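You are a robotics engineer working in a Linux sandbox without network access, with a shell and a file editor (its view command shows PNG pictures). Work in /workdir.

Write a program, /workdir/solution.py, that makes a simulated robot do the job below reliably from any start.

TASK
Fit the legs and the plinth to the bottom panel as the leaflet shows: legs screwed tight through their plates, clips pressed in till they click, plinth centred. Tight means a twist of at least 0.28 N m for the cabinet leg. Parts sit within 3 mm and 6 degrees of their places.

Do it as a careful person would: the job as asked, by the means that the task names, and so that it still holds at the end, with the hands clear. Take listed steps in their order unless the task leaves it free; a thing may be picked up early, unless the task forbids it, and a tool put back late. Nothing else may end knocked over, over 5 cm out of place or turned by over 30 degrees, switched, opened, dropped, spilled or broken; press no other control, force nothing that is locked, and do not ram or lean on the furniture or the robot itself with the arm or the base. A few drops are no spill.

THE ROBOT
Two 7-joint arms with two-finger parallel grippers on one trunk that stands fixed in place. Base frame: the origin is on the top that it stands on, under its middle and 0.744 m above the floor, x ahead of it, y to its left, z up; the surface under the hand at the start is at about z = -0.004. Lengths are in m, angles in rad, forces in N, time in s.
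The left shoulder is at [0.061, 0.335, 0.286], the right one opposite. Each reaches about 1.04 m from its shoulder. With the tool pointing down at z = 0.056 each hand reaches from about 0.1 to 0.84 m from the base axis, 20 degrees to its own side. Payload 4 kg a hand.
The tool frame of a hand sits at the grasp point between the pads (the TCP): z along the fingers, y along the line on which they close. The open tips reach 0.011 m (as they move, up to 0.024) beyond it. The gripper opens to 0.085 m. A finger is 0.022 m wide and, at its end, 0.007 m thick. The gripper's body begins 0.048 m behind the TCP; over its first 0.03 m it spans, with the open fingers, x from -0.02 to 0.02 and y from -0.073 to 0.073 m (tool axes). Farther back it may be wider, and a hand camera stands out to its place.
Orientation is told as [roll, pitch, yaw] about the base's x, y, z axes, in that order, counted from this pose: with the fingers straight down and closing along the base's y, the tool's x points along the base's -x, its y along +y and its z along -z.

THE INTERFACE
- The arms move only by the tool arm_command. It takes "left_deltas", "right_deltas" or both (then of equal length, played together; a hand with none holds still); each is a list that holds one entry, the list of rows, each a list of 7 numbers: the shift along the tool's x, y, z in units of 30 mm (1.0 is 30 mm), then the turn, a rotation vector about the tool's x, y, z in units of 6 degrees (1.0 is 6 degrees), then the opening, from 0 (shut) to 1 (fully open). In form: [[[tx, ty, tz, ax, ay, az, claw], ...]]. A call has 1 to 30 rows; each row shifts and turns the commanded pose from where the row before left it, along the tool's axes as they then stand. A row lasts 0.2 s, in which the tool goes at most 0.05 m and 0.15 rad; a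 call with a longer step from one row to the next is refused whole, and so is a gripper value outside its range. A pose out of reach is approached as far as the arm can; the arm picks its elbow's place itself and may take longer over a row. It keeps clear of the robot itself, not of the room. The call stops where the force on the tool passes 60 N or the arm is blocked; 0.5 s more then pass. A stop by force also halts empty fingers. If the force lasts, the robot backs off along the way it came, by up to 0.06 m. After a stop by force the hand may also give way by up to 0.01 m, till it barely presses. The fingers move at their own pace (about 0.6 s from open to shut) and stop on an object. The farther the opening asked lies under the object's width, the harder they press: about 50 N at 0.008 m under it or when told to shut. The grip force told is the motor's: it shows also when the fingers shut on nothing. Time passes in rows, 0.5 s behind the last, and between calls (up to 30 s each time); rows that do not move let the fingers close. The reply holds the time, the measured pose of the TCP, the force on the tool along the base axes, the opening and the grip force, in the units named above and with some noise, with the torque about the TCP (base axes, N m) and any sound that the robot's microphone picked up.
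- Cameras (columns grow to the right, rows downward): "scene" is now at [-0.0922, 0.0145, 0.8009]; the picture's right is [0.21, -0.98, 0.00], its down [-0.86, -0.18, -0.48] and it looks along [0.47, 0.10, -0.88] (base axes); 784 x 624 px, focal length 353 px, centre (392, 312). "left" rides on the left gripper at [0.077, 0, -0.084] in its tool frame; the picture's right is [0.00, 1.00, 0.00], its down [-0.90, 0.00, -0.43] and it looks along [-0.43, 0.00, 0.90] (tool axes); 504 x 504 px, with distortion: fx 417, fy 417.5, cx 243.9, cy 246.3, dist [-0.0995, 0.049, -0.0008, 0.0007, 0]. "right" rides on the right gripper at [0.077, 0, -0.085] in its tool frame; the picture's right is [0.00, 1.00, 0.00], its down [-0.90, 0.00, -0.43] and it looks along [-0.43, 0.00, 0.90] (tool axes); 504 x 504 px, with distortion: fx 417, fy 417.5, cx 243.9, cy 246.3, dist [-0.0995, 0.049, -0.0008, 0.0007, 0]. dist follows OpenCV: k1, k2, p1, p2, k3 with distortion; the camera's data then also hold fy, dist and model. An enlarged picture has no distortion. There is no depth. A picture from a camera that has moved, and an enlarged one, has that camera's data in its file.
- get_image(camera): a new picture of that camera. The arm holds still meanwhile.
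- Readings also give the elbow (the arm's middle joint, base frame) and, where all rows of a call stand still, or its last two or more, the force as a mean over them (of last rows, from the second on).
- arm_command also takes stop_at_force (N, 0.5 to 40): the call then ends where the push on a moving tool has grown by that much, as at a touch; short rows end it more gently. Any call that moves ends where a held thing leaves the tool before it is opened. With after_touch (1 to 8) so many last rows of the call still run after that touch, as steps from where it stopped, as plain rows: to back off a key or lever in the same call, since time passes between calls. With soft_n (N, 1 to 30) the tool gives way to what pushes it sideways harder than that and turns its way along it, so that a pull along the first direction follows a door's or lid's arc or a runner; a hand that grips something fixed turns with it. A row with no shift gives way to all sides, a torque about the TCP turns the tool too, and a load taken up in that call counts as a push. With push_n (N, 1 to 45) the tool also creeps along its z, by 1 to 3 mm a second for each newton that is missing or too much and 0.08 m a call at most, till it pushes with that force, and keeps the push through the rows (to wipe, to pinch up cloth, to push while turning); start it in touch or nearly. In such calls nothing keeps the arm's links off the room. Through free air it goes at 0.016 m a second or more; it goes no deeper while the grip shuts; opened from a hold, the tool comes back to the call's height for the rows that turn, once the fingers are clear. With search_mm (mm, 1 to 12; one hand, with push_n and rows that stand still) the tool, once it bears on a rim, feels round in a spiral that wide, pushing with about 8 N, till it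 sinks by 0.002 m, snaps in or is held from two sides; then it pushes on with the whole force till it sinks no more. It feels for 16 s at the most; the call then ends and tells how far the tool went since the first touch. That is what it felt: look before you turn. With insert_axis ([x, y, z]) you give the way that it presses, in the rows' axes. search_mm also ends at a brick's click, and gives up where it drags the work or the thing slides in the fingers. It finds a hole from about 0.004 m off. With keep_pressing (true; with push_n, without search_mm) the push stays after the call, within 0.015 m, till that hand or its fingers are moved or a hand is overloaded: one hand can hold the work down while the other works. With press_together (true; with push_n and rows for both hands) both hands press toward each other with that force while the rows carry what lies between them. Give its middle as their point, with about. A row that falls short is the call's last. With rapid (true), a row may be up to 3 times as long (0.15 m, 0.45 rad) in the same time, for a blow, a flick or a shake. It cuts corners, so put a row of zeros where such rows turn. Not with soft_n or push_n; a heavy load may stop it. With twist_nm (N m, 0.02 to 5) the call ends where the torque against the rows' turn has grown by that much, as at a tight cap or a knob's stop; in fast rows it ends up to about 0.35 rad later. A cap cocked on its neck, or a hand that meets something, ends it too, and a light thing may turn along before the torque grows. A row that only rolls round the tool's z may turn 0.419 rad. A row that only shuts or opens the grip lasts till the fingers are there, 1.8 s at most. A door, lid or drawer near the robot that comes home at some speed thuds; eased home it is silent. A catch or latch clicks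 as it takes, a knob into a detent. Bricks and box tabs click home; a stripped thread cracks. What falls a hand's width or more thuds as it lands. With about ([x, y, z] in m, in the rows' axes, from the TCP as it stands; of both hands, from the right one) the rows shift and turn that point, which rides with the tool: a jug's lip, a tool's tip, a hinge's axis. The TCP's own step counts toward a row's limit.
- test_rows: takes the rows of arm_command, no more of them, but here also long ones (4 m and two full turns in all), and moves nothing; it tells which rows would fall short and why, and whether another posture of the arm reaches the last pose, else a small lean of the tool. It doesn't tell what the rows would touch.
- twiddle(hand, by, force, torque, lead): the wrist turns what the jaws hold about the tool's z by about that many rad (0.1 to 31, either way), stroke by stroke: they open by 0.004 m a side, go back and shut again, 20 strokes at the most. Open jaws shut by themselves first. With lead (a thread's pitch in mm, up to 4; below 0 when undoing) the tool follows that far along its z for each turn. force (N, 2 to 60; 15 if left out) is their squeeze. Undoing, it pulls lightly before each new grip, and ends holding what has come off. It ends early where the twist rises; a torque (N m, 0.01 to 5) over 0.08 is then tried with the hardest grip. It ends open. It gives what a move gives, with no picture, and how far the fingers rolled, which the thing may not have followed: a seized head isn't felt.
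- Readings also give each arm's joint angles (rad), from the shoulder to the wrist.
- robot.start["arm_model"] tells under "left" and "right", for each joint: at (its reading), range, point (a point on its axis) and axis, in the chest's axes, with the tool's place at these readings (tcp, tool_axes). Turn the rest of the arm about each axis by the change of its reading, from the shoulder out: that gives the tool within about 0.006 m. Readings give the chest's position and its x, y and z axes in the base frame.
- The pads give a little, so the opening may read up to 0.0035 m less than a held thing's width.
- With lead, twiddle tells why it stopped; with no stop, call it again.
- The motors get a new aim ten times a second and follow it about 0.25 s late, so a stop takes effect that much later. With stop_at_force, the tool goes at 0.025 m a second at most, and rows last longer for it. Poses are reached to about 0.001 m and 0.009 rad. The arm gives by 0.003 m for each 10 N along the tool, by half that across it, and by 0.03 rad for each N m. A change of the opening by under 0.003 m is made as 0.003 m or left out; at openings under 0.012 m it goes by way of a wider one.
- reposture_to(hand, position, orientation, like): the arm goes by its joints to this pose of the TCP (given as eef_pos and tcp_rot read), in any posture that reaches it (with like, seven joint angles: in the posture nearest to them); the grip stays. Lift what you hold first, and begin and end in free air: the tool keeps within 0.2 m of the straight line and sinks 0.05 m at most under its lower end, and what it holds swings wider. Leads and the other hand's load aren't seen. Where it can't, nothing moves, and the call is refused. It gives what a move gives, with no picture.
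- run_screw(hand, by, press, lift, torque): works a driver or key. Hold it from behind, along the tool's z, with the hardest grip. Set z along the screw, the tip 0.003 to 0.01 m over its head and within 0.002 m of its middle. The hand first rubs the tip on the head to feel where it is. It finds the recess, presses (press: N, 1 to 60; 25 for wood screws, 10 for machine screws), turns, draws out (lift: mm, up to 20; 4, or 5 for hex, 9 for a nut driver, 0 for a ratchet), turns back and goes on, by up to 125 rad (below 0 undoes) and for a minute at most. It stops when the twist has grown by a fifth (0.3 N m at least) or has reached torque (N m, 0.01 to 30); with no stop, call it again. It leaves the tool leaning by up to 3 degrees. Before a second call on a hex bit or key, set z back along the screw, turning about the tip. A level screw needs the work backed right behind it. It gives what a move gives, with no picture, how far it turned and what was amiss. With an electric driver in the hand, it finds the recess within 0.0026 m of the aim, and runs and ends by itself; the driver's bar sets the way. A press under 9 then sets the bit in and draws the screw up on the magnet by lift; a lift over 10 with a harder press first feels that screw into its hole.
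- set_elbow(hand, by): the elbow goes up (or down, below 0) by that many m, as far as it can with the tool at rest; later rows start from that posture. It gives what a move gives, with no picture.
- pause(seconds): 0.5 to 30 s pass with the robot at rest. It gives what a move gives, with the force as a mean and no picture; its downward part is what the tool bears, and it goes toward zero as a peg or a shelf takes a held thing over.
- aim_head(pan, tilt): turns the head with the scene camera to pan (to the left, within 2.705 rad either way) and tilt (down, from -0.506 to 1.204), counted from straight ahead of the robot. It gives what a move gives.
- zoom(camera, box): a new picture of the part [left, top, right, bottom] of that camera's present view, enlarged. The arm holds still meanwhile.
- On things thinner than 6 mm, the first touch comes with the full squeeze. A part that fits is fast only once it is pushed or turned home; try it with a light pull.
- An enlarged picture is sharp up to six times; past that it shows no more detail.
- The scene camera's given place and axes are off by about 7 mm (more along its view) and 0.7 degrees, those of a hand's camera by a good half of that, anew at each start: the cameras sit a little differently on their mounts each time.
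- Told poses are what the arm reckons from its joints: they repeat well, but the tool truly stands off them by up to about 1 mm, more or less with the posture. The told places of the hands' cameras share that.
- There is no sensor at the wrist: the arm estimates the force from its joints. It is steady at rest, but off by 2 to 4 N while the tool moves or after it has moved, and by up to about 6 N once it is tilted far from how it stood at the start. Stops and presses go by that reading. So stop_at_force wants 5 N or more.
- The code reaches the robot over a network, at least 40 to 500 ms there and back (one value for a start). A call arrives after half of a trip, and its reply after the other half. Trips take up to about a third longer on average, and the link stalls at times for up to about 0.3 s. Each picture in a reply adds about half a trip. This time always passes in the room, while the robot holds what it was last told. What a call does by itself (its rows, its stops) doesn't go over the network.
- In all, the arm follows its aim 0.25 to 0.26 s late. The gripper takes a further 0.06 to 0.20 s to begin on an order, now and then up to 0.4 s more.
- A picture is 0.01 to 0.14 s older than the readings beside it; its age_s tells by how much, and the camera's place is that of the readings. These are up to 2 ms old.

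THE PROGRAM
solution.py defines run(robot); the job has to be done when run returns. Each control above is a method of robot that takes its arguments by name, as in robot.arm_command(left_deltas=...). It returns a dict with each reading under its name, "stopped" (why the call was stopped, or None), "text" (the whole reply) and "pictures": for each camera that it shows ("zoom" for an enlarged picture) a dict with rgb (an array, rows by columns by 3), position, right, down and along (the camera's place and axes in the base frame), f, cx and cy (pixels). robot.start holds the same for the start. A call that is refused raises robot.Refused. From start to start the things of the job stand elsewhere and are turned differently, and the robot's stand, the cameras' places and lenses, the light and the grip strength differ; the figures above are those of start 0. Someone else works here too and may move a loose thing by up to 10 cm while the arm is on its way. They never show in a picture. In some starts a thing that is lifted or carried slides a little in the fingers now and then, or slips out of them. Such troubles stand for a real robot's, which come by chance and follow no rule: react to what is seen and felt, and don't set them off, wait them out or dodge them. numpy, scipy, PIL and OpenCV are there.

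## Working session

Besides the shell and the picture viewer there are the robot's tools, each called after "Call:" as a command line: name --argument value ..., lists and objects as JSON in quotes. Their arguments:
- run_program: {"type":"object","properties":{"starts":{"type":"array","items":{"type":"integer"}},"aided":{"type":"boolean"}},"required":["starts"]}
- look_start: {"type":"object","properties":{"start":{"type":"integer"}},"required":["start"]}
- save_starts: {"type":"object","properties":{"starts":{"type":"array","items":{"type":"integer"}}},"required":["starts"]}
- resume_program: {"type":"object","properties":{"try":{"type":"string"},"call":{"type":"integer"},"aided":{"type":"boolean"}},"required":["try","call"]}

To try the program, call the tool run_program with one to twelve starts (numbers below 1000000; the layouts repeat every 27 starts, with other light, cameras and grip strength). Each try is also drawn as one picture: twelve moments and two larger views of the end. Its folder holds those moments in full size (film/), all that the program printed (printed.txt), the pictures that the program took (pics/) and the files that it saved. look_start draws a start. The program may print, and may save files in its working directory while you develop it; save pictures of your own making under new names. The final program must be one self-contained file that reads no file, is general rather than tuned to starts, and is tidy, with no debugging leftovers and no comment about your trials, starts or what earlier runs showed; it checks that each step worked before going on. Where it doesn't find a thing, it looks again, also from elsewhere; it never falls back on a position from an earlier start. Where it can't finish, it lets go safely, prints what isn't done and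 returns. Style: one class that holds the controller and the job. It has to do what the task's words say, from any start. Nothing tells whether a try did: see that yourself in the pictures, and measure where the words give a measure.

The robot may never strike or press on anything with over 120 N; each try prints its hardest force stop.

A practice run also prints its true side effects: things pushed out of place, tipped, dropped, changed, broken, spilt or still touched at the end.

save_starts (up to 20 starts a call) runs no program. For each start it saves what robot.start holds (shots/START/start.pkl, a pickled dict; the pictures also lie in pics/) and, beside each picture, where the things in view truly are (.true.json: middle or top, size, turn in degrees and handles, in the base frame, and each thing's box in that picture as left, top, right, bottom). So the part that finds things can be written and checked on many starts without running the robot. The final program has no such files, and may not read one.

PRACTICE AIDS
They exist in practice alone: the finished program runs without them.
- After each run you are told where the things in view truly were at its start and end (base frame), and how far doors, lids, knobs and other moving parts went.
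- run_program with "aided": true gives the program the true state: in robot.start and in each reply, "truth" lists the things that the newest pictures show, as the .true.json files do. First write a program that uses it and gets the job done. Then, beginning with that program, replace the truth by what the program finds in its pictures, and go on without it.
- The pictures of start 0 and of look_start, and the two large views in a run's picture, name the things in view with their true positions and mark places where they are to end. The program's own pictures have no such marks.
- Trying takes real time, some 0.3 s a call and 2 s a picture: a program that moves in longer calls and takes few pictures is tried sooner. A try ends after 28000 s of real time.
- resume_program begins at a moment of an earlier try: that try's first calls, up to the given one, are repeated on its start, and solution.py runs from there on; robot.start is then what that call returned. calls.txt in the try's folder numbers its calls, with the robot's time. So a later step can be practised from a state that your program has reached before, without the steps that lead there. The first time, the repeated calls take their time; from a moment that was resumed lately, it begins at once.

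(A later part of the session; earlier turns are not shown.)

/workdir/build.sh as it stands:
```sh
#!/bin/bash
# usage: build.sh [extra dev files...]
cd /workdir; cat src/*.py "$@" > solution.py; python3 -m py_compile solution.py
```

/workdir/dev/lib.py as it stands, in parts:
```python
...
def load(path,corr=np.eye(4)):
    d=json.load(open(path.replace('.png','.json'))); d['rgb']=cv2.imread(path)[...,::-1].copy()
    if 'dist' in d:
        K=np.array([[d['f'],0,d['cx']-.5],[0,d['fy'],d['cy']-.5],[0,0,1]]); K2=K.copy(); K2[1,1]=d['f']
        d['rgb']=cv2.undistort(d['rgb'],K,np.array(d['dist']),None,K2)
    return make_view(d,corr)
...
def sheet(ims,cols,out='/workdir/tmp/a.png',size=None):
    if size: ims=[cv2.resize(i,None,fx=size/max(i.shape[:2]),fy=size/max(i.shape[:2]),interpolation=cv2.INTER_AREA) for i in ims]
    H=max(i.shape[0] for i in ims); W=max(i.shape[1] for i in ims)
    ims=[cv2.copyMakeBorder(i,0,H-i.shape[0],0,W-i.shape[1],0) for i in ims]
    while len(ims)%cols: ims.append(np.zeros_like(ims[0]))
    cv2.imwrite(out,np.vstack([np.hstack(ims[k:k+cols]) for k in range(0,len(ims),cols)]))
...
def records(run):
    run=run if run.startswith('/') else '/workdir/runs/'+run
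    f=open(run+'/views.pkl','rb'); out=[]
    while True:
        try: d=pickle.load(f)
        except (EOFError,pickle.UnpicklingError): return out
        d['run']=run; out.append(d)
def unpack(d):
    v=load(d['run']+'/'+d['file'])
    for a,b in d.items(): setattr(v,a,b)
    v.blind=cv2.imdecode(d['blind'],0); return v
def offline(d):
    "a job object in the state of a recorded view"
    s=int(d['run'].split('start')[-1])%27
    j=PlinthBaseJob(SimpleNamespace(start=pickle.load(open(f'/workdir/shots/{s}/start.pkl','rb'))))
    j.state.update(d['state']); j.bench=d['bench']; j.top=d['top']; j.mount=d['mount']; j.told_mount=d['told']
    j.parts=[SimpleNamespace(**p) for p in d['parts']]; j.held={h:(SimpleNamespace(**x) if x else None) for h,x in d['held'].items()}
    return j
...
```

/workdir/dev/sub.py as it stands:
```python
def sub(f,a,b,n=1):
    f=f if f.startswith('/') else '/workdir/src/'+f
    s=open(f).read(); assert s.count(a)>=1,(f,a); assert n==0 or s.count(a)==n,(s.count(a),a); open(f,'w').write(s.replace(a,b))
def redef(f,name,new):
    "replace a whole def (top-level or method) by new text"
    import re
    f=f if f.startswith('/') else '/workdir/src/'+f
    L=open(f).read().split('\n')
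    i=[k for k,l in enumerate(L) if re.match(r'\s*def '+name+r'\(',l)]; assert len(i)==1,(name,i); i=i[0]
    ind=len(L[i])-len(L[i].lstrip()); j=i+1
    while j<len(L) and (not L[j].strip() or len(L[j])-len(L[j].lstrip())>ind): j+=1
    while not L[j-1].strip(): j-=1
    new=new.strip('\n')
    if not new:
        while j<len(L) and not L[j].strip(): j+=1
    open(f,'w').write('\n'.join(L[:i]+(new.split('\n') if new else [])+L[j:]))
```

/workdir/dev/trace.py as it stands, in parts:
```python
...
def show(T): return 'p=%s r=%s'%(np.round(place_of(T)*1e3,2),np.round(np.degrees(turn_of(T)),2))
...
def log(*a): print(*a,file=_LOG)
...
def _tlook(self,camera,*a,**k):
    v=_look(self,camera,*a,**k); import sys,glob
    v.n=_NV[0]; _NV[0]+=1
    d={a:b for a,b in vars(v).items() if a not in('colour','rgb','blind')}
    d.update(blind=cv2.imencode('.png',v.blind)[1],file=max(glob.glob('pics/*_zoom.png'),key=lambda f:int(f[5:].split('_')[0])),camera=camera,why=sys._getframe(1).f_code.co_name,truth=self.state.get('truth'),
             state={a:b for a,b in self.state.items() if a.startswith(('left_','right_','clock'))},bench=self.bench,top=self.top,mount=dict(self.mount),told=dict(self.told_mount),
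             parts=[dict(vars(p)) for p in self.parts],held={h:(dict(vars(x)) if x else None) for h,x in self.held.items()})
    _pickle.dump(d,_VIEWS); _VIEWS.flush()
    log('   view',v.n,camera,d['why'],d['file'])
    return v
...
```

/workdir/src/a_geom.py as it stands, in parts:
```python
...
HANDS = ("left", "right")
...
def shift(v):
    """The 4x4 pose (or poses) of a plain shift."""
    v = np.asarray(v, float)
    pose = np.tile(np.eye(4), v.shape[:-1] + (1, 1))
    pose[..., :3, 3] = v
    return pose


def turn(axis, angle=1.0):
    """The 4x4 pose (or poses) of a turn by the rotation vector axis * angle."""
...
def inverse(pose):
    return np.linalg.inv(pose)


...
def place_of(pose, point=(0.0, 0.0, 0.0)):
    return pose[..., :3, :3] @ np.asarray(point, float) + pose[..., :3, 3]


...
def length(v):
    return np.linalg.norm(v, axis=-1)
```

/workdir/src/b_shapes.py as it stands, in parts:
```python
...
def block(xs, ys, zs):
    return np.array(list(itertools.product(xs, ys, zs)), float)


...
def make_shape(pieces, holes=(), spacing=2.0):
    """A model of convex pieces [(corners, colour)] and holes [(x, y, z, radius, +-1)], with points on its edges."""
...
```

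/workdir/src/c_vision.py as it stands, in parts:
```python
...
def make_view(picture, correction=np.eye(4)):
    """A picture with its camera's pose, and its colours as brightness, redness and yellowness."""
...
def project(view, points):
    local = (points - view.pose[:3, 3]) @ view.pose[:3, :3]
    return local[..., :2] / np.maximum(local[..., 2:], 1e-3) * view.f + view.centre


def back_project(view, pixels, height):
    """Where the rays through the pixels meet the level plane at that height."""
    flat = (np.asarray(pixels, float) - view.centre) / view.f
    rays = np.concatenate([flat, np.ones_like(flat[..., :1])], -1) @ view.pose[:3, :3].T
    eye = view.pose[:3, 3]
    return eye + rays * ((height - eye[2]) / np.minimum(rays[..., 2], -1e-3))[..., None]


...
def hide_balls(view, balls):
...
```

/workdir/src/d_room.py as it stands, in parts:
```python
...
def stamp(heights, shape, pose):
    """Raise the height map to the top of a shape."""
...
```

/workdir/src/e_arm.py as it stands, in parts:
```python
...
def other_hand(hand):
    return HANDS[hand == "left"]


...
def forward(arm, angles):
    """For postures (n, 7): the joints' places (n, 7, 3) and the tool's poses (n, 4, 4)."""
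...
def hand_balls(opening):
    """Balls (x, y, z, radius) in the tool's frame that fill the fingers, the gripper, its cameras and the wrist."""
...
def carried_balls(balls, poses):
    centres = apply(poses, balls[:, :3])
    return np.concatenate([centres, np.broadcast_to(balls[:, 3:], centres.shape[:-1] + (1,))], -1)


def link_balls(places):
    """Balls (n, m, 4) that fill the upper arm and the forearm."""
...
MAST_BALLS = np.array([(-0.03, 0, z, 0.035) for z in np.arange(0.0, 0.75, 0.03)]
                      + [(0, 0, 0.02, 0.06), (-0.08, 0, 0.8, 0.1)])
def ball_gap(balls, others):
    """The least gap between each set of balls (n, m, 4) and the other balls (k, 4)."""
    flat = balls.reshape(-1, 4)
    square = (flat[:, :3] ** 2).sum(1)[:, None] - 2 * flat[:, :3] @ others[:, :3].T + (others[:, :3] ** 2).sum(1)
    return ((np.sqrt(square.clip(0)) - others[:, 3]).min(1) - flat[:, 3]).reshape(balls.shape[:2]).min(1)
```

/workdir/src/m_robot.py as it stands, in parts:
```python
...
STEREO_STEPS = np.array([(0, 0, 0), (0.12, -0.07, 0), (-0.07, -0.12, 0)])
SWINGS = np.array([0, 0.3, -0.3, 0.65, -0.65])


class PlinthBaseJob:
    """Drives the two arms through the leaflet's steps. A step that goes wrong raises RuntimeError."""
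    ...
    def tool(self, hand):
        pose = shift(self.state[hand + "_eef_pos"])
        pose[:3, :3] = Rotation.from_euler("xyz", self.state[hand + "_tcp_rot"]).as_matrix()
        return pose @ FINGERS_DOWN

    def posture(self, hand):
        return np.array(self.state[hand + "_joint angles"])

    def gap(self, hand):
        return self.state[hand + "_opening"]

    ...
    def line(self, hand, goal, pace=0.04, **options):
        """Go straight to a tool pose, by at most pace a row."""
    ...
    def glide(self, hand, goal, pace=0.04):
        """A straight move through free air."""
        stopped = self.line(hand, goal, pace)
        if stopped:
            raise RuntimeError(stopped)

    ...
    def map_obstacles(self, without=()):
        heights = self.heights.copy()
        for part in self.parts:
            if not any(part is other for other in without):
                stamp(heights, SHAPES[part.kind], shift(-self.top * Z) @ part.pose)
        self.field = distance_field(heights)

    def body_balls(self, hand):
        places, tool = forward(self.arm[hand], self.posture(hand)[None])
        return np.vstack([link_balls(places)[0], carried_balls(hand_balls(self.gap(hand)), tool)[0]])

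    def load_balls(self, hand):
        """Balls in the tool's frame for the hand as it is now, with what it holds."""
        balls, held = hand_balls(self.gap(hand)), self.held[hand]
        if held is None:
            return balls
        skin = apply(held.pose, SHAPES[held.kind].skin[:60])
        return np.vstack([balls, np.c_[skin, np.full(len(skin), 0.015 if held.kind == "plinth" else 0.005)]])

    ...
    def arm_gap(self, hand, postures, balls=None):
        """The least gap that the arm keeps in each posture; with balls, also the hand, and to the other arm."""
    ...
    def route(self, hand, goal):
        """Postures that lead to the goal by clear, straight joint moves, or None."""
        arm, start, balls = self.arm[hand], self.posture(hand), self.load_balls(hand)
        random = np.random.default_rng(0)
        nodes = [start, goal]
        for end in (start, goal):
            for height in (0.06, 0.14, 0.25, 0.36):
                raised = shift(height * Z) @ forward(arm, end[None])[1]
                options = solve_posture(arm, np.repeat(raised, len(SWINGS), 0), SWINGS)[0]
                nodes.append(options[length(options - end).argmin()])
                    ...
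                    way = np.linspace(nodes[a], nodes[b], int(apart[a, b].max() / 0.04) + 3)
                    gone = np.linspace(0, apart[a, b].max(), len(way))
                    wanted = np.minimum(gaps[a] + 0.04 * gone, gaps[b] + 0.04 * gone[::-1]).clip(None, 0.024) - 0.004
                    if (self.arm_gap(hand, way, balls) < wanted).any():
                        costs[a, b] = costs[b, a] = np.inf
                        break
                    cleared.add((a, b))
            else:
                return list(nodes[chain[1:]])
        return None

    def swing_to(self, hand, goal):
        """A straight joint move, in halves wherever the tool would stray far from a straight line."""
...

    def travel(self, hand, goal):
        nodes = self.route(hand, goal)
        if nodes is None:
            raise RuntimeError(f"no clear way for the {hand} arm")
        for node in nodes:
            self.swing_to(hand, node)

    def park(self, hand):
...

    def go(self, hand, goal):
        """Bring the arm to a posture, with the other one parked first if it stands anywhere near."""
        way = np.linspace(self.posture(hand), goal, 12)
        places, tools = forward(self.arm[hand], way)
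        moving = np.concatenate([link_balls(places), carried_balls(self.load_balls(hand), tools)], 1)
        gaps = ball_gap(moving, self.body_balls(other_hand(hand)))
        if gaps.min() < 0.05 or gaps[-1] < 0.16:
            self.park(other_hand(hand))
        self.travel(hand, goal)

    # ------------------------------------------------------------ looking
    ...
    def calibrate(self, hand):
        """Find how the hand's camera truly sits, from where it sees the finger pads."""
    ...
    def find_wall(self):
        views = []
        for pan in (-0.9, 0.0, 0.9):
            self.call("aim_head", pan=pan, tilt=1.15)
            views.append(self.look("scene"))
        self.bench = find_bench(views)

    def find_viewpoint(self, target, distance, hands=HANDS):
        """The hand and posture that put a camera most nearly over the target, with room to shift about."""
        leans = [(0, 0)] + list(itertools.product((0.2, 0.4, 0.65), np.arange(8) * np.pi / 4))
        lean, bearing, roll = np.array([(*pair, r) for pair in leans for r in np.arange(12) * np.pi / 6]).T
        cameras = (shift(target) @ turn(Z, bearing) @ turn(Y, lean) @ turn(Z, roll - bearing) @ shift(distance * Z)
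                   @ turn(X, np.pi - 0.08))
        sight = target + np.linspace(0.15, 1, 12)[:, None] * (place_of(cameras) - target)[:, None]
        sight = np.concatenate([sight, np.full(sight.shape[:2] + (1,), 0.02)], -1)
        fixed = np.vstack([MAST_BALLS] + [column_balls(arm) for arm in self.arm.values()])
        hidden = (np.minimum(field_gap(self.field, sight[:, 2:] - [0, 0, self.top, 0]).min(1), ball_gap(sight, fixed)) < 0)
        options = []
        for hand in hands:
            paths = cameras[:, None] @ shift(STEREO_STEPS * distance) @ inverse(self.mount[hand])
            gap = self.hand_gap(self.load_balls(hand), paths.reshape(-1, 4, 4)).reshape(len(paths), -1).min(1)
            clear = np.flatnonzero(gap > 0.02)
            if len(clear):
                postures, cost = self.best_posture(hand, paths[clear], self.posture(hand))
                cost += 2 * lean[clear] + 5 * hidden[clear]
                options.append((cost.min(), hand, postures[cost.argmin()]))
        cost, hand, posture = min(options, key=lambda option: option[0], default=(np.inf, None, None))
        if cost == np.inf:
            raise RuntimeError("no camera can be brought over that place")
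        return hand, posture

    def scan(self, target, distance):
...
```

```bash
cd /workdir && python3 - <<'E'
exec(open('dev/sub.py').read())
redef('m_robot.py','park','''
    def make_room(self, hand, wanted):
        """Fold the arm away from the balls, with as little travel as will do."""
        arm, now = self.arm[hand], self.posture(hand)
        options = np.array([[bearing, *fold, 0] for bearing in np.arange(-2.8, 2.9, 0.2) for fold in FOLDS]) * arm.sense
        options[:, 6] = now[6].clip(-2.5, 2.5)
        balls = self.load_balls(hand)
        apart = ball_gap(self.moving_balls(hand, options, balls[balls[:, 3] > 0.01]), wanted[wanted[:, 3] > 0.01])
        cost = np.abs(options - now).max(1) + 12 * (0.2 - apart).clip(0) + 100 * (self.arm_gap(hand, options, balls) < 0.03)
        for goal in options[np.argsort(cost)[:6]]:
            if self.travel(hand, goal):
                return
''')
redef('m_robot.py','travel','''
    def travel(self, hand, goal):
        nodes = self.route(hand, goal)
        for node in nodes:
            self.swing_to(hand, node)
        return bool(nodes)
''')
redef('m_robot.py','go','''
    def go(self, hand, goal):
        """Bring the arm to a posture; the other one gives way first if it stands anywhere near."""
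        moving = self.moving_balls(hand, np.linspace(self.posture(hand), goal, 12), self.load_balls(hand))
        gaps = ball_gap(moving, self.body_balls(other_hand(hand)))
        if gaps[3:].min() < 0.05 or gaps[-1] < 0.14:
            self.make_room(other_hand(hand), np.vstack(moving))
        if not self.travel(hand, goal):
            raise RuntimeError(f"no clear way for the {hand} arm")
''')
redef('m_robot.py','body_balls','''
    def moving_balls(self, hand, postures, balls):
        places, tools = forward(self.arm[hand], postures)
        return np.concatenate([link_balls(places), carried_balls(balls, tools)], 1)

    def body_balls(self, hand):
        return self.moving_balls(hand, self.posture(hand)[None], hand_balls(self.gap(hand)))[0]
''')
sub('m_robot.py','''                return list(nodes[chain[1:]])
        return None''','''                return list(nodes[chain[1:]])
        return []''')
sub('m_robot.py','straight joint moves, or None."""','straight joint moves; none if there is no way."""')
sub('m_robot.py','SWINGS = np.array([0, 0.3, -0.3, 0.65, -0.65])\n','SWINGS = np.array([0, 0.3, -0.3, 0.65, -0.65])\nFOLDS = [(-0.15, 0, 1.75, 0, 1.4), (-0.4, 0, 1.3, 0, 1.7), (-0.1, 0, 0.6, 0, 1.7)]\n')
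sub('m_robot.py',"cost += 2 * lean[clear] + 5 * hidden[clear]","cost += 2 * lean[clear] + 5 * hidden[clear] + length(target - self.arm[hand].points[0])")
E
cat > dev/truthmap.py <<'E'
KIND={'bottom panel':'panel','leg plate':'plate','cabinet leg':'leg','plinth clip':'clip','plinth board':'plinth'}
TR={}
_look2=PlinthBaseJob.look
def _l2(self,*a,**k):
    v=_look2(self,*a,**k)
    for t in self.state.get('truth') or []: TR[(t['name'],tuple(t.get('centre',())))]=t
    return v
PlinthBaseJob.look=_l2
def truth_map(j,parts=True):
    j.heights[:]=0
    for t in TR.values():
        if 'size' not in t or max(t['size'])>0.6 or (not parts and t['name'] in KIND): continue
        s=np.array(t['size'])*500
        if t['tilt'] not in(0,180): s[:2]=s.max()
        top=t['foot_top_z'][1]*1e3
        stamp(j.heights,make_shape([(block((-s[0],s[0]),(-s[1],s[1]),(-20,top)),0)],spacing=20),shift([*t['centre'][:2],-j.top])@turn(Z,np.radians(t['yaw'])))
    j.map_obstacles()
E
sed -i "s/why=sys._getframe(1).f_code.co_name/why=[n for n in (sys._getframe(i).f_code.co_name for i in (1,2,3)) if n not in('_l2','<listcomp>')][0]/" dev/trace.py
cat > dev/e3.py <<'E'
def run(robot):
    j=PlinthBaseJob(robot)
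    for h in HANDS: log('cal',h,j.calibrate(h),show(j.mount[h]@inverse(j.told_mount[h])))
    j.find_wall(); b=j.bench; log(b)
    for h in HANDS:
        T=j.tool(h); j.glide(h,shift((0.36-T[2,3])*Z)@T)
    v=make_view(robot.start['pictures']['scene']); g=back_project(v,v.centre,0); u=g@b.along
    for du,dv,z in ((0,0.48,0),(-0.05,0.2,0.06),(-0.4,0.2,0.06),(-0.38,0.55,0),(0.38,0.55,0),(0.38,0.22,0)):
        try: j.scan((u+du)*b.along+(b.back-dv)*b.way+z*Z,0.52)
        except RuntimeError as e: log('FAIL',du,dv,e); print('FAIL',du,dv,e)
    truth_map(j); _pickle.dump(list(TR.values()),open('truth.pkl','wb'))
    ts=[t for t in TR.values() if KIND.get(t['name']) in('plate','leg','clip')]
    odd=[t for t in ts if t['name']=='plinth clip' or t['tilt'] not in(0,83) or (t['name']=='cabinet leg' and t['tilt']==0)]
    for t in odd[:5]:
        try: j.scan(np.array(t['centre']),0.25)
        except RuntimeError as e: log('FAIL',t['centre'],e); print('FAIL',t['centre'],e)
E
./build.sh dev/trace.py dev/truthmap.py dev/e3.py
```

```text
(no output)
```

Call:
run_program --starts '[0,10,19,21]' --aided true

```text
start 0: the program ran to its end; ended at 81 s after 68 calls; force stops 0; side effects: wally+ is still touched; picture: runs/010_start0/film.png
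truly, at the start (base frame, m): bottom panel middle [0.432, 0.187, 0.004], turned -145.0 degrees; leg plate middle [0.628, 0.608, 0.01], turned 54.0 degrees; leg plate middle [0.432, 0.398, 0.01], turned 165.0 degrees; leg plate middle [0.891, 0.21, 0.01], turned -58.0 degrees; leg plate middle [0.564, 0.49, 0.01], turned 159.0 degrees; plinth board middle [0.577, 0.083, 0.04], turned -144.0 degrees; cabinet leg middle [0.325, -0.053, 0.013], turned 92.0 degrees; cabinet leg middle [0.102, -0.118, 0.013], turned 20.0 degrees; cabinet leg middle [0.024, 0.128, 0.013], turned -125.0 degrees; cabinet leg middle [0.175, 0.27, 0.013], turned 136.0 degrees; plinth clip middle [0.731, 0.118, 0.006], turned -7.0 degrees; plinth clip middle [0.55, 0.341, 0.009], turned -69.0 degrees; leaflet middle [0.381, -0.213, 0.129], turned -145.0 degrees; plate holder middle [0.687, 0.346, 0.003], turned -145.0 degrees; leg holder middle [0.186, 0.015, 0.016], turned -145.0 degrees; plinth rest middle [0.577, 0.083, 0.009], turned -144.0 degrees
truly, at the end (base frame, m): bottom panel middle [0.432, 0.187, 0.004], turned -145.0 degrees; leg plate middle [0.628, 0.608, 0.01], turned 54.0 degrees; leg plate middle [0.432, 0.398, 0.01], turned 165.0 degrees; leg plate middle [0.891, 0.21, 0.01], turned -58.0 degrees; leg plate middle [0.564, 0.49, 0.01], turned 159.0 degrees; plinth board middle [0.577, 0.083, 0.04], turned -144.0 degrees; cabinet leg middle [0.325, -0.053, 0.013], turned 92.0 degrees; cabinet leg middle [0.102, -0.118, 0.013], turned 20.0 degrees; cabinet leg middle [0.024, 0.128, 0.013], turned -125.0 degrees; cabinet leg middle [0.175, 0.27, 0.013], turned 136.0 degrees; plinth clip middle [0.731, 0.118, 0.006], turned -7.0 degrees; plinth clip middle [0.55, 0.341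, 0.009], turned -69.0 degrees; plate holder middle [0.687, 0.346, 0.003], turned -145.0 degrees; plinth rest middle [0.577, 0.083, 0.009], turned -144.0 degrees
FAIL -0.38 0.55 no clear way for the left arm

start 10: the program ran to its end; ended at 101 s after 82 calls; force stops 0; side effects: none; picture: runs/010_start10/film.png
truly, at the start (base frame, m): bottom panel middle [0.303, 0.019, -0.001], turned -76.0 degrees; leg plate middle [0.493, 0.365, 0.005], turned 131.0 degrees; leg plate middle [0.088, 0.22, 0.005], turned -53.0 degrees; plinth board middle [0.43, 0.132, 0.035], turned -76.0 degrees; cabinet leg middle [0.205, -0.114, 0.012], turned 50.0 degrees; cabinet leg middle [0.385, -0.42, 0.008], turned -5.0 degrees; cabinet leg middle [0.204, -0.269, 0.008], turned -96.0 degrees; cabinet leg middle [0.437, -0.159, 0.008], turned -129.0 degrees; plinth clip middle [0.394, 0.485, 0.001], turned 100.0 degrees; plinth clip middle [0.08, 0.048, 0.001], turned 91.0 degrees; leaflet middle [0.644, -0.185, 0.124], turned -79.0 degrees; leg holder middle [0.357, -0.265, 0.011], turned 103.0 degrees; plate holder middle [0.239, 0.324, -0.002], turned -77.0 degrees; plinth rest middle [0.43, 0.132, 0.004], turned -76.0 degrees
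truly, at the end (base frame, m): bottom panel middle [0.303, 0.019, -0.001], turned -76.0 degrees; leg plate middle [0.493, 0.365, 0.005], turned 131.0 degrees; leg plate middle [0.114, 0.426, 0.007], turned 120.0 degrees; leg plate middle [0.224, 0.501, 0.005], turned -18.0 degrees; leg plate middle [0.088, 0.22, 0.005], turned -53.0 degrees; plinth board middle [0.43, 0.132, 0.035], turned -76.0 degrees; cabinet leg middle [0.205, -0.114, 0.012], turned 50.0 degrees; cabinet leg middle [0.385, -0.42, 0.008], turned -5.0 degrees; cabinet leg middle [0.204, -0.269, 0.008], turned -96.0 degrees; cabinet leg middle [0.437, -0.159, 0.008], turned -129.0 degrees; plinth clip middle [0.394, 0.485, 0.001], turned 100.0 degrees; plinth clip middle [0.08, 0.048, 0.001], turned 91.0 degrees; plate holder middle [0.239, 0.324, -0.002], turned -77.0 degrees; door hinge middle [0.085, 0.72, 0.018], turned -77.0 degrees; door buffer middle [0.151, 0.735, 0.012], turned -77.0 degrees; hinge holder middle [0.039, 0.709, 0.0], turned -77.0 degrees

start 19: the program ran to its end; ended at 84 s after 68 calls; force stops 0; side effects: none; picture: runs/010_start19/film.png
truly, at the start (base frame, m): bottom panel middle [0.341, 0.085, 0.005], turned -101.0 degrees; leg plate middle [0.667, 0.39, 0.011], turned 71.0 degrees; leg plate middle [0.48, 0.329, 0.017], turned -101.0 degrees; leg plate middle [0.205, 0.423, 0.011], turned -144.0 degrees; leg plate middle [0.35, 0.577, 0.011], turned -166.0 degrees; plinth board middle [0.538, 0.114, 0.041], turned -112.0 degrees; cabinet leg middle [0.391, -0.175, 0.014], turned 157.0 degrees; cabinet leg middle [0.242, -0.36, 0.014], turned -36.0 degrees; cabinet leg middle [0.101, -0.185, 0.014], turned 160.0 degrees; cabinet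 leg middle [0.351, -0.123, 0.014], turned 46.0 degrees; plinth clip middle [0.397, 0.259, 0.015], turned 55.0 degrees; plinth clip middle [0.19, 0.049, 0.006], turned -143.0 degrees; leg holder middle [0.283, -0.209, 0.072], turned 79.0 degrees; leaflet middle [0.537, -0.3, 0.129], turned -101.0 degrees; plate holder middle [0.413, 0.377, 0.004], turned -101.0 degrees; plinth rest middle [0.538, 0.114, 0.01], turned -112.0 degrees
truly, at the end (base frame, m): bottom panel middle [0.341, 0.085, 0.005], turned -101.0 degrees; leg plate middle [0.667, 0.39, 0.011], turned 71.0 degrees; leg plate middle [0.48, 0.329, 0.017], turned -101.0 degrees; leg plate middle [0.205, 0.423, 0.011], turned -144.0 degrees; leg plate middle [0.35, 0.577, 0.011], turned -166.0 degrees; plinth board middle [0.538, 0.114, 0.041], turned -112.0 degrees; cabinet leg middle [0.391, -0.175, 0.014], turned 157.0 degrees; cabinet leg middle [0.242, -0.36, 0.014], turned -36.0 degrees; cabinet leg middle [0.101, -0.185, 0.014], turned 160.0 degrees; cabinet leg middle [0.351, -0.123, 0.014], turned 46.0 degrees; plinth clip middle [0.397, 0.259, 0.015], turned 55.0 degrees; plinth clip middle [0.19, 0.049, 0.006], turned -143.0 degrees; leg holder middle [0.283, -0.209, 0.072], turned 79.0 degrees; leaflet middle [0.537, -0.3, 0.129], turned -101.0 degrees; plinth rest middle [0.538, 0.114, 0.01], turned -112.0 degrees; plate holder middle [0.413, 0.377, 0.004], turned -101.0 degrees

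start 21: the program ran to its end; ended at 108 s after 75 calls; force stops 0; side effects: none; picture: runs/010_start21/film.png
truly, at the start (base frame, m): bottom panel middle [0.36, 0.556, 0.004], turned -96.0 degrees; leg plate middle [0.233, 0.887, 0.01], turned 2.0 degrees; leg plate middle [0.591, 0.551, 0.01], turned -70.0 degrees; leg plate middle [0.147, 0.742, 0.01], turned -111.0 degrees; leg plate middle [0.312, 0.983, 0.01], turned 8.0 degrees; plinth board middle [0.513, 0.58, 0.04], turned -96.0 degrees; cabinet leg middle [0.216, 0.28, 0.012], turned 130.0 degrees; cabinet leg middle [0.467, 0.229, 0.012], turned -8.0 degrees; cabinet leg middle [0.49, 0.352, 0.012], turned 55.0 degrees; cabinet leg middle [0.163, 0.129, 0.012], turned 167.0 degrees; plinth clip middle [0.424, 1.044, 0.005], turned -129.0 degrees; bush plate middle [0.294, -0.065, 0.002], turned -96.0 degrees; jig fence middle [0.373, -0.129, 0.003], turned -96.0 degrees; plinth rest middle [0.513, 0.58, 0.009], turned -96.0 degrees; leg holder middle [0.328, 0.258, 0.071], turned -96.0 degrees; side stop middle [0.216, -0.187, 0.004], turned -96.0 degrees
truly, at the end (base frame, m): bottom panel middle [0.36, 0.556, 0.004], turned -96.0 degrees; leg plate middle [0.233, 0.887, 0.01], turned 2.0 degrees; leg plate middle [0.591, 0.551, 0.01], turned -70.0 degrees; leg plate middle [0.147, 0.742, 0.01], turned -111.0 degrees; leg plate middle [0.312, 0.983, 0.01], turned 8.0 degrees; plinth board middle [0.513, 0.58, 0.04], turned -96.0 degrees; cabinet leg middle [0.216, 0.28, 0.012], turned 130.0 degrees; cabinet leg middle [0.467, 0.229, 0.012], turned -8.0 degrees; cabinet leg middle [0.49, 0.352, 0.012], turned 55.0 degrees; cabinet leg middle [0.163, 0.129,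 0.012], turned 167.0 degrees; plinth clip middle [0.177, 0.521, 0.005], turned 100.0 degrees; leg holder middle [0.328, 0.258, 0.071], turned -96.0 degrees; plinth rest middle [0.513, 0.58, 0.009], turned -96.0 degrees; side stop middle [0.216, -0.187, 0.004], turned -96.0 degrees; plate holder middle [0.407, 0.853, 0.003], turned -96.0 degrees; bush plate middle [0.294, -0.065, 0.002], turned -96.0 degrees
```

```bash
cd /workdir; grep -E "^cal|FAIL|REFUSED|STOP" runs/010_start*/trace.txt | cut -c1-220; for r in runs/010*; do grep "#" $r/trace.txt | tail -1 | cut -c1-60; done
```

```text
runs/010_start0/trace.txt:cal left 0.5869606747816596 p=[ 3.11  3.46 -1.98] r=[-0.53 -0.05 -0.27]
runs/010_start0/trace.txt:cal right 0.6932435054007192 p=[-1.9   1.08  7.73] r=[-0.23  0.19 -0.25]
runs/010_start0/trace.txt:FAIL -0.38 0.55 no clear way for the left arm
runs/010_start10/trace.txt:cal left 0.6731944631998751 p=[-0.06  0.17 -0.88] r=[0.16 0.15 0.29]
runs/010_start10/trace.txt:cal right 0.6567282038059867 p=[ 1.5   1.05 -5.02] r=[0.23 0.05 0.5 ]
runs/010_start19/trace.txt:cal left 0.5870650297640775 p=[ 7.3   0.33 -5.82] r=[-0.67  0.09  0.32]
runs/010_start19/trace.txt:cal right 0.5727889468853495 p=[ 4.48  0.18 -6.5 ] r=[-0.11 -0.03 -0.15]
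runs/010_start21/trace.txt:cal left 0.6188496364521259 p=[ 2.46 -1.86 -2.15] r=[ 0.24 -0.33 -0.16]
runs/010_start21/trace.txt:cal right 0.6175250384841381 p=[ 3.47  2.41 -3.66] r=[ 0.33  0.14 -0.15]
   #67 t=80.4(+1.1) real 54(+0.5) arm_comma l p [0.5283, 0.3
   #81 t=100.9(+1.1) real 65(+0.5) arm_comma l p [0.1596, 0.
   #67 t=83.2(+1.4) real 52(+0.6) arm_comma l p [0.1645, 0.0
   #74 t=107.2(+1.9) real 64(+0.7) arm_comma l p [0.1922, 0.
```

```bash
cd /workdir && grep -E "reposture|FAIL" runs/010_start0/trace.txt | cut -c1-220; ls runs/010_start0 runs/010_start0/film; python3 - <<'E'
exec(open('dev/lib.py').read())
R=records('010_start0'); j=offline(R[-1]); b=j.bench; print(b)
for h in HANDS:
    B=j.body_balls(h); g=b.back-B[:,:3]@b.way-B[:,3]; print(h,g.min(),B[g.argmin()], j.state[h+'_elbow'])
E
```

```text
   #19 t=16.2(+2.6) real 12(+1.3) reposture r p [0.2966, -0.281, 0.6038] F [-1.8, -1.1, -0.7] T [0.21, 0.02, 0.03] w 0.0852 0.0 dq 0.70 off 0.00 q [ 0.2  -0.4   0.    1.3   0.    1.7   2.35]  
   #20 t=18.9(+2.7) real 14(+1.4) reposture l p [0.2689, 0.1347, 0.4117] F [-1.2, 1.0, 1.3] T [-0.1, -0.07, 0.15] w 0.0852 0.0 dq 0.81 off 0.02 q [ 1.06  0.04 -0.02  1.55  0.31  1.75 -2.1 ]  
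   #26 t=23.8(+1.0) real 17(+0.4) reposture r p [0.2968, -0.2808, 0.6037] F [-1.4, -0.6, -0.7] T [0.13, 0.07, -0.01] w 0.0852 0.1 dq 0.01 off 0.01 q [ 0.2  -0.4   0.    1.3   0.    1.7   2.35]  
   #27 t=28.9(+5.1) real 20(+2.4) reposture l p [0.3752, -0.0628, 0.4717] F [-0.5, 1.4, 0.4] T [-0.09, -0.05, -0.07] w 0.0852 0.1 dq 1.52 off 0.03 q [ 0.98  0.23 -0.03  1.13  0.18  1.46 -0.47]  
   #33 t=33.8(+1.0) real 23(+0.4) reposture r p [0.2968, -0.2808, 0.6037] F [-1.3, -0.5, -0.9] T [0.14, 0.05, -0.02] w 0.0852 0.1 dq 0.01 off 0.01 q [ 0.21 -0.4   0.    1.3   0.    1.7   2.35]  
   #34 t=36.2(+2.4) real 25(+1.2) reposture l p [0.1102, -0.0561, 0.5615] F [1.3, 0.3, 1.2] T [0.02, 0.18, 0.03] w 0.0852 0.1 dq 0.36 off 0.05 q [ 1.07  0.02 -0.29  1.07 -0.11  1.7  -0.12]  
   #35 t=38.8(+2.6) real 26(+1.4) reposture l p [0.1247, -0.2353, 0.474] F [0.6, -0.3, 1.1] T [0.26, 0.2, 0.05] w 0.0852 0.0 dq 0.40 off 0.02 q [ 1.18  0.42 -0.51  0.9   0.22  1.5  -0.01]  
   #41 t=42.3(+0.9) real 29(+0.5) reposture r p [0.2969, -0.2808, 0.6037] F [-1.5, -0.5, -0.7] T [0.16, 0.04, -0.01] w 0.0852 0.0 dq 0.01 off 0.01 q [ 0.21 -0.4   0.    1.3   0.    1.7   2.35]  
FAIL -0.38 0.55 no clear way for the left arm
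   #42 t=49.0(+6.7) real 32(+3.2) reposture r p [0.0915, -0.3224, 0.9487] F [-1.5, -0.1, -1.3] T [0.0, 0.02, 0.02] w 0.0852 0.0 dq 0.52 off 1.73 q [ 0.54 -0.45 -1.1   0.87  1.68  1.89  1.7 ]  
   #43 t=54.6(+5.6) real 35(+3.0) reposture r p [0.279, -0.4095, 0.6137] F [-12.8, 22.4, 14.2] T [-0.06, -1.14, 1.8] w 0.0857 1.0 dq 1.68 off 0.04 q [-0.36 -0.43  0.01  1.3  -0.02  1.7   2.37]  
   #44 t=57.5(+2.9) real 37(+1.8) reposture l p [0.4727, 0.1444, 0.5085] F [1.3, 0.0, 1.6] T [0.02, 0.11, 0.26] w 0.0852 0.1 dq 0.80 off 0.05 q [ 0.5   0.12 -0.21  1.2   0.41  1.53 -0.62]  
   #45 t=60.4(+2.9) real 39(+1.6) reposture l p [0.5439, 0.4071, 0.4126] F [-0.9, 1.1, 1.3] T [0.06, -0.24, 0.13] w 0.0852 0.1 dq 0.49 off 0.04 q [ 0.07  0.28  0.04  1.25  0.31  1.44 -1.09]  
   #51 t=66.4(+2.7) real 43(+1.4) reposture l p [0.6572, 0.2114, 0.4011] F [-1.3, 0.8, 0.6] T [0.13, -0.29, 0.12] w 0.0852 0.0 dq 0.39 off 0.01 q [ 0.28  0.41 -0.01  1.14  0.2   1.18 -0.88]  
   #57 t=72.0(+2.3) real 48(+1.2) reposture l p [0.6869, 0.1189, 0.147] F [-1.4, -0.4, 0.4] T [0.16, -0.26, 0.31] w 0.0852 0.0 dq 0.44 off 0.01 q [ 0.39  0.75 -0.    1.35  0.22  0.72 -0.53]  
   #63 t=78.5(+3.7) real 52(+1.9) reposture l p [0.5101, 0.3198, 0.1508] F [-0.7, -0.4, 0.4] T [0.39, -0.11, 0.24] w 0.0852 0.0 dq 0.80 off 0.04 q [ 0.22  0.38  0.04  2.05  0.5   0.49 -1.12]  
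runs/010_start0:
calls.txt
film
film.png
pics
printed.txt
solution.py
trace.txt
truth.pkl
views.pkl

runs/010_start0/film:
00_0s.png
01_6s.png
02_16s.png
03_23s.png
04_29s.png
05_36s.png
06_49s.png
07_55s.png
08_60s.png
09_66s.png
10_78s.png
11_81s.png
namespace(way=array([ 0.5664, -0.8241,  0.    ]), along=array([0.8241, 0.5664, 0.    ]), front=np.float64(-0.3049999999999998), back=np.float64(0.5050000000000009))
left 0.41382525121870023 [0.5379 0.2784 0.2199 0.016 ] [0.2249, 0.3162, 0.6731]
right -0.006886157218957686 [ 0.3209 -0.3957  0.628   0.004 ] [-0.107, -0.274, 0.6679]
```

View /workdir/runs/010_start0/film.png

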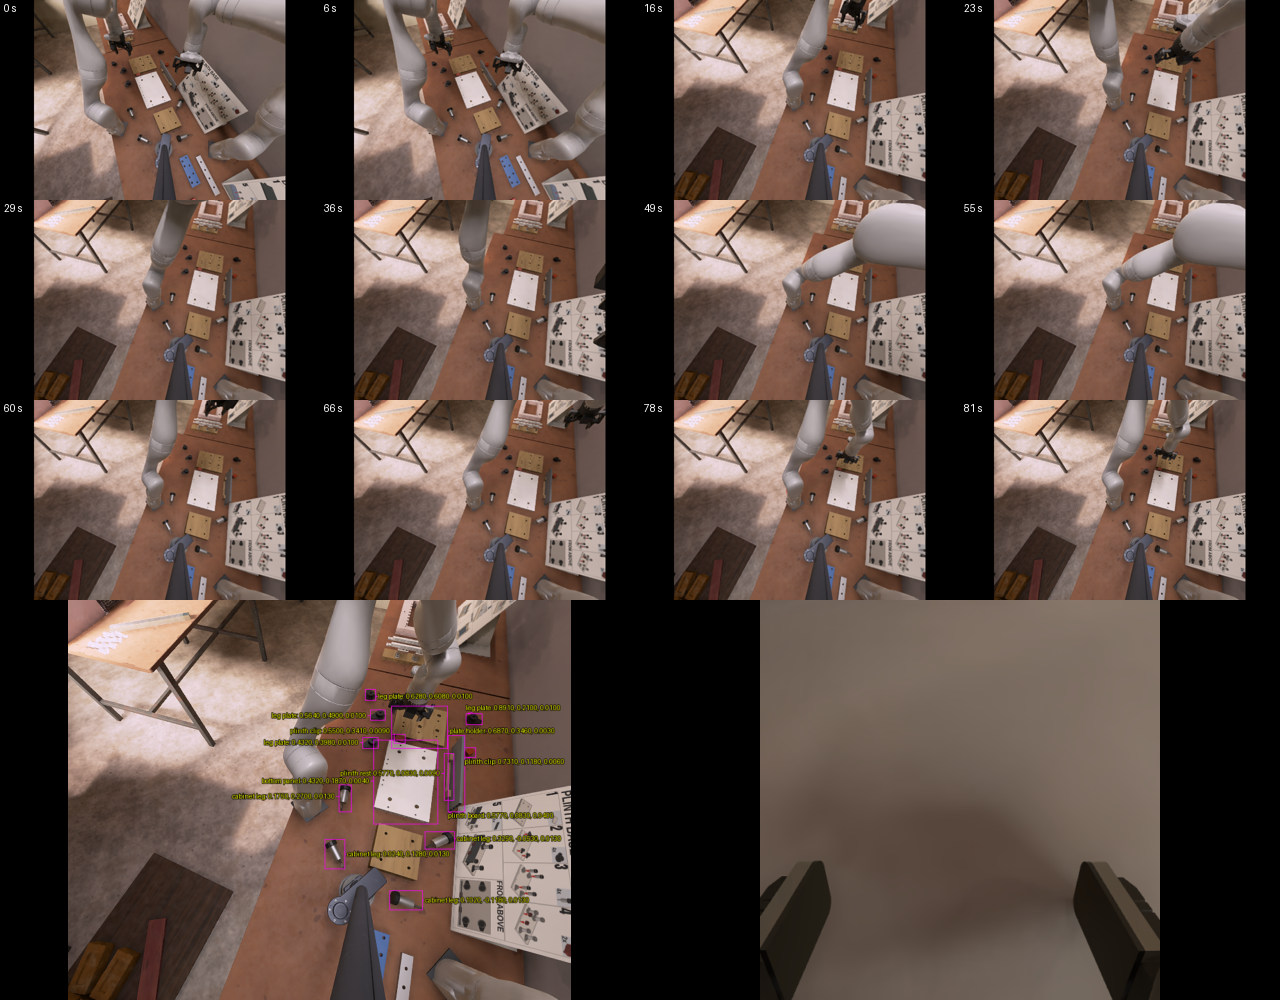

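```bash
cd /workdir && grep -h reposture runs/0{09,10}_start*/trace.txt | sed 's/.*dq/dq/' | awk '$4>0.06' ; grep -h reposture runs/0{09,10}_start*/trace.txt | wc -l; sed -n 40,44p runs/010_start0/calls.txt | cut -c1-500; grep -A3 "run pics" runs/009_start2/trace.txt | head -5 | cut -c1-100; python3 -c "
import pickle;d=pickle.load(open('shots/0/start.pkl','rb'));print(d['arm_model']['right']['range'])"
```

```text
dq 1.35 off 0.08 q [-1.15 -0.33  0.05  1.84 -0.33  1.49  1.2 ]  
dq 1.15 off 0.16 q [-0.07  0.05 -0.23  1.44 -0.3   1.41  0.9 ]  
dq 1.37 off 0.09 q [-1.31 -0.16  0.07  1.76  0.02  1.2   0.74]  
dq 1.17 off 0.27 q [-0.44 -0.   -0.27  1.58 -0.25  1.28  0.74]  
dq 0.52 off 1.73 q [ 0.54 -0.45 -1.1   0.87  1.68  1.89  1.7 ]  
dq 1.68 off 0.08 q [ 0.75 -0.42 -0.04  1.9   0.34  1.75 -1.78]  
dq 1.03 off 0.08 q [ 1.3   0.1  -0.08  1.5   0.35  1.67 -1.9 ]  
67
40 41.4 s zoom
41 42.3 s reposture_to
42 49.0 s reposture_to
43 54.6 s reposture_to
44 57.5 s reposture_to
   view 9 left run pics/023_zoom.png
   view 10 left run pics/025_zoom.png
   #23 t=27.6(+3.0) real 19(+1.4) reposture l p [0.2886, -0.0728, 0.4153] F [0.1, -0.5, 0.2] T [0.14
   view 11 left scan pics/028_zoom.png
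   #25 t=29.4(+1.8) real 20(+0.8) arm_comma l p [0.2535, -0.1348, 0.4128] F [-0.9, -1.2, -0.3] T [0.
[[-3.05433, 3.05433], [-2.19911, 2.19911], [-3.05433, 3.05433], [0.03491, 2.53073], [-3.05433, 3.05433], [-2.04204, 2.04204], [-3.05433, 3.05433]]
```

```bash
cd /workdir && cat > dev/t7.py <<'E'
exec(open('dev/lib.py').read())
ims=[]
for run in ('009_start2','010_start0','010_start10','010_start19','010_start21'):
    R=[d for d in records(run) if d['why'] in('scan',)][::3]
    for d in R:
        v=unpack(d); p=project(v,np.array([[0,0,0.],[0.02,0,0.15]]))
        if ((p>20)&(p<484)).all():
            im=v.rgb[...,::-1].copy()
            for z in np.arange(0,0.45,0.05):
                a,b,c=project(v,np.array([[0,0,z],[0.05,0,z],[-0.05,0,z]])).astype(int); cv2.line(im,tuple(map(int,a)),tuple(map(int,b)),(0,0,255),1); cv2.line(im,tuple(map(int,a)),tuple(map(int,c)),(0,255,0),1)
            cv2.putText(im,str(np.round(place_of(v.pose),2)),(5,20),0,0.6,(0,255,255),1)
            ims.append(im)
print(len(ims)); sheet(ims[:6],3)
E
python3 dev/t7.py
```

```text
1
```

View /workdir/tmp/a.png

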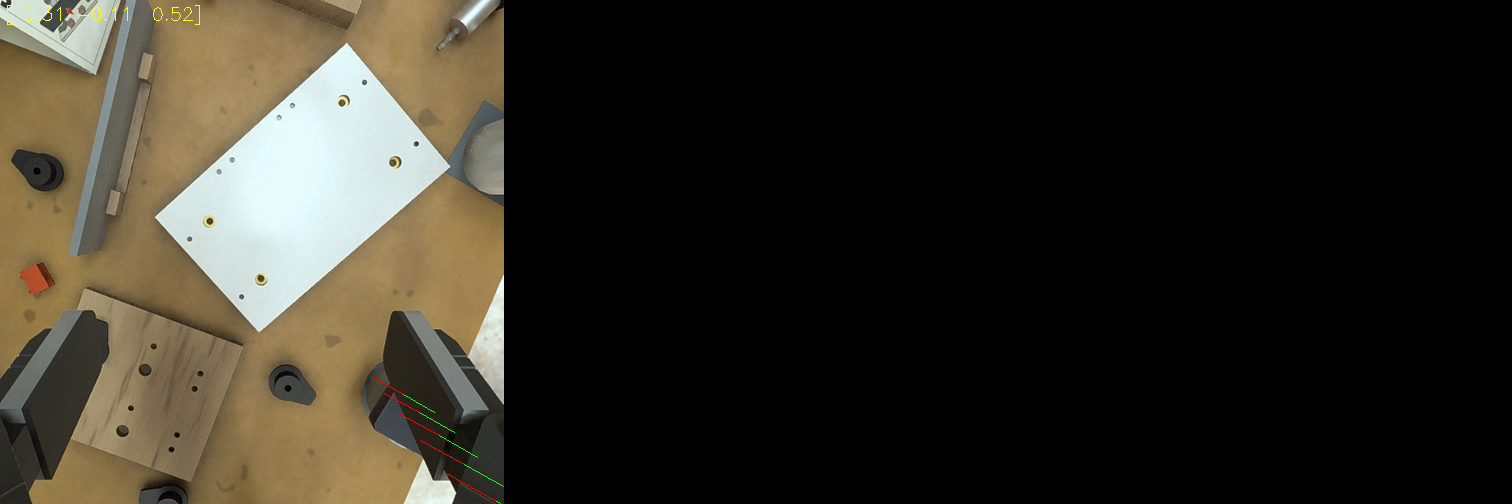

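```bash
cd /workdir && cat > dev/t7.py <<'E'
exec(open('dev/lib.py').read())
fs=sorted(glob.glob('runs/007_start2/pics/*.png'))[-5:]
vs=[load(f) for f in fs[:2]]+[unpack(records('009_start2')[9])]
ims=[]
for v in vs:
    im=v.rgb[...,::-1].copy()
    for z in np.arange(0,0.45,0.05):
        a,b,c=project(v,np.array([[0,0,z],[0.05,0,z],[-0.05,0,z]])).astype(int); cv2.line(im,tuple(map(int,a)),tuple(map(int,b)),(0,0,255),1); cv2.line(im,tuple(map(int,a)),tuple(map(int,c)),(0,255,0),1)
    v.blind[:]=0; hide_balls(v,MAST_BALLS); c,_=cv2.findContours(v.blind,cv2.RETR_LIST,cv2.CHAIN_APPROX_SIMPLE); cv2.drawContours(im,c,-1,(255,255,0),1)
    cv2.putText(im,str(np.round(place_of(v.pose),2)),(5,20),0,0.6,(0,255,255),1)
    ims.append(im)
sheet(ims,3)
E
python3 dev/t7.py
```

```text
(no output)
```

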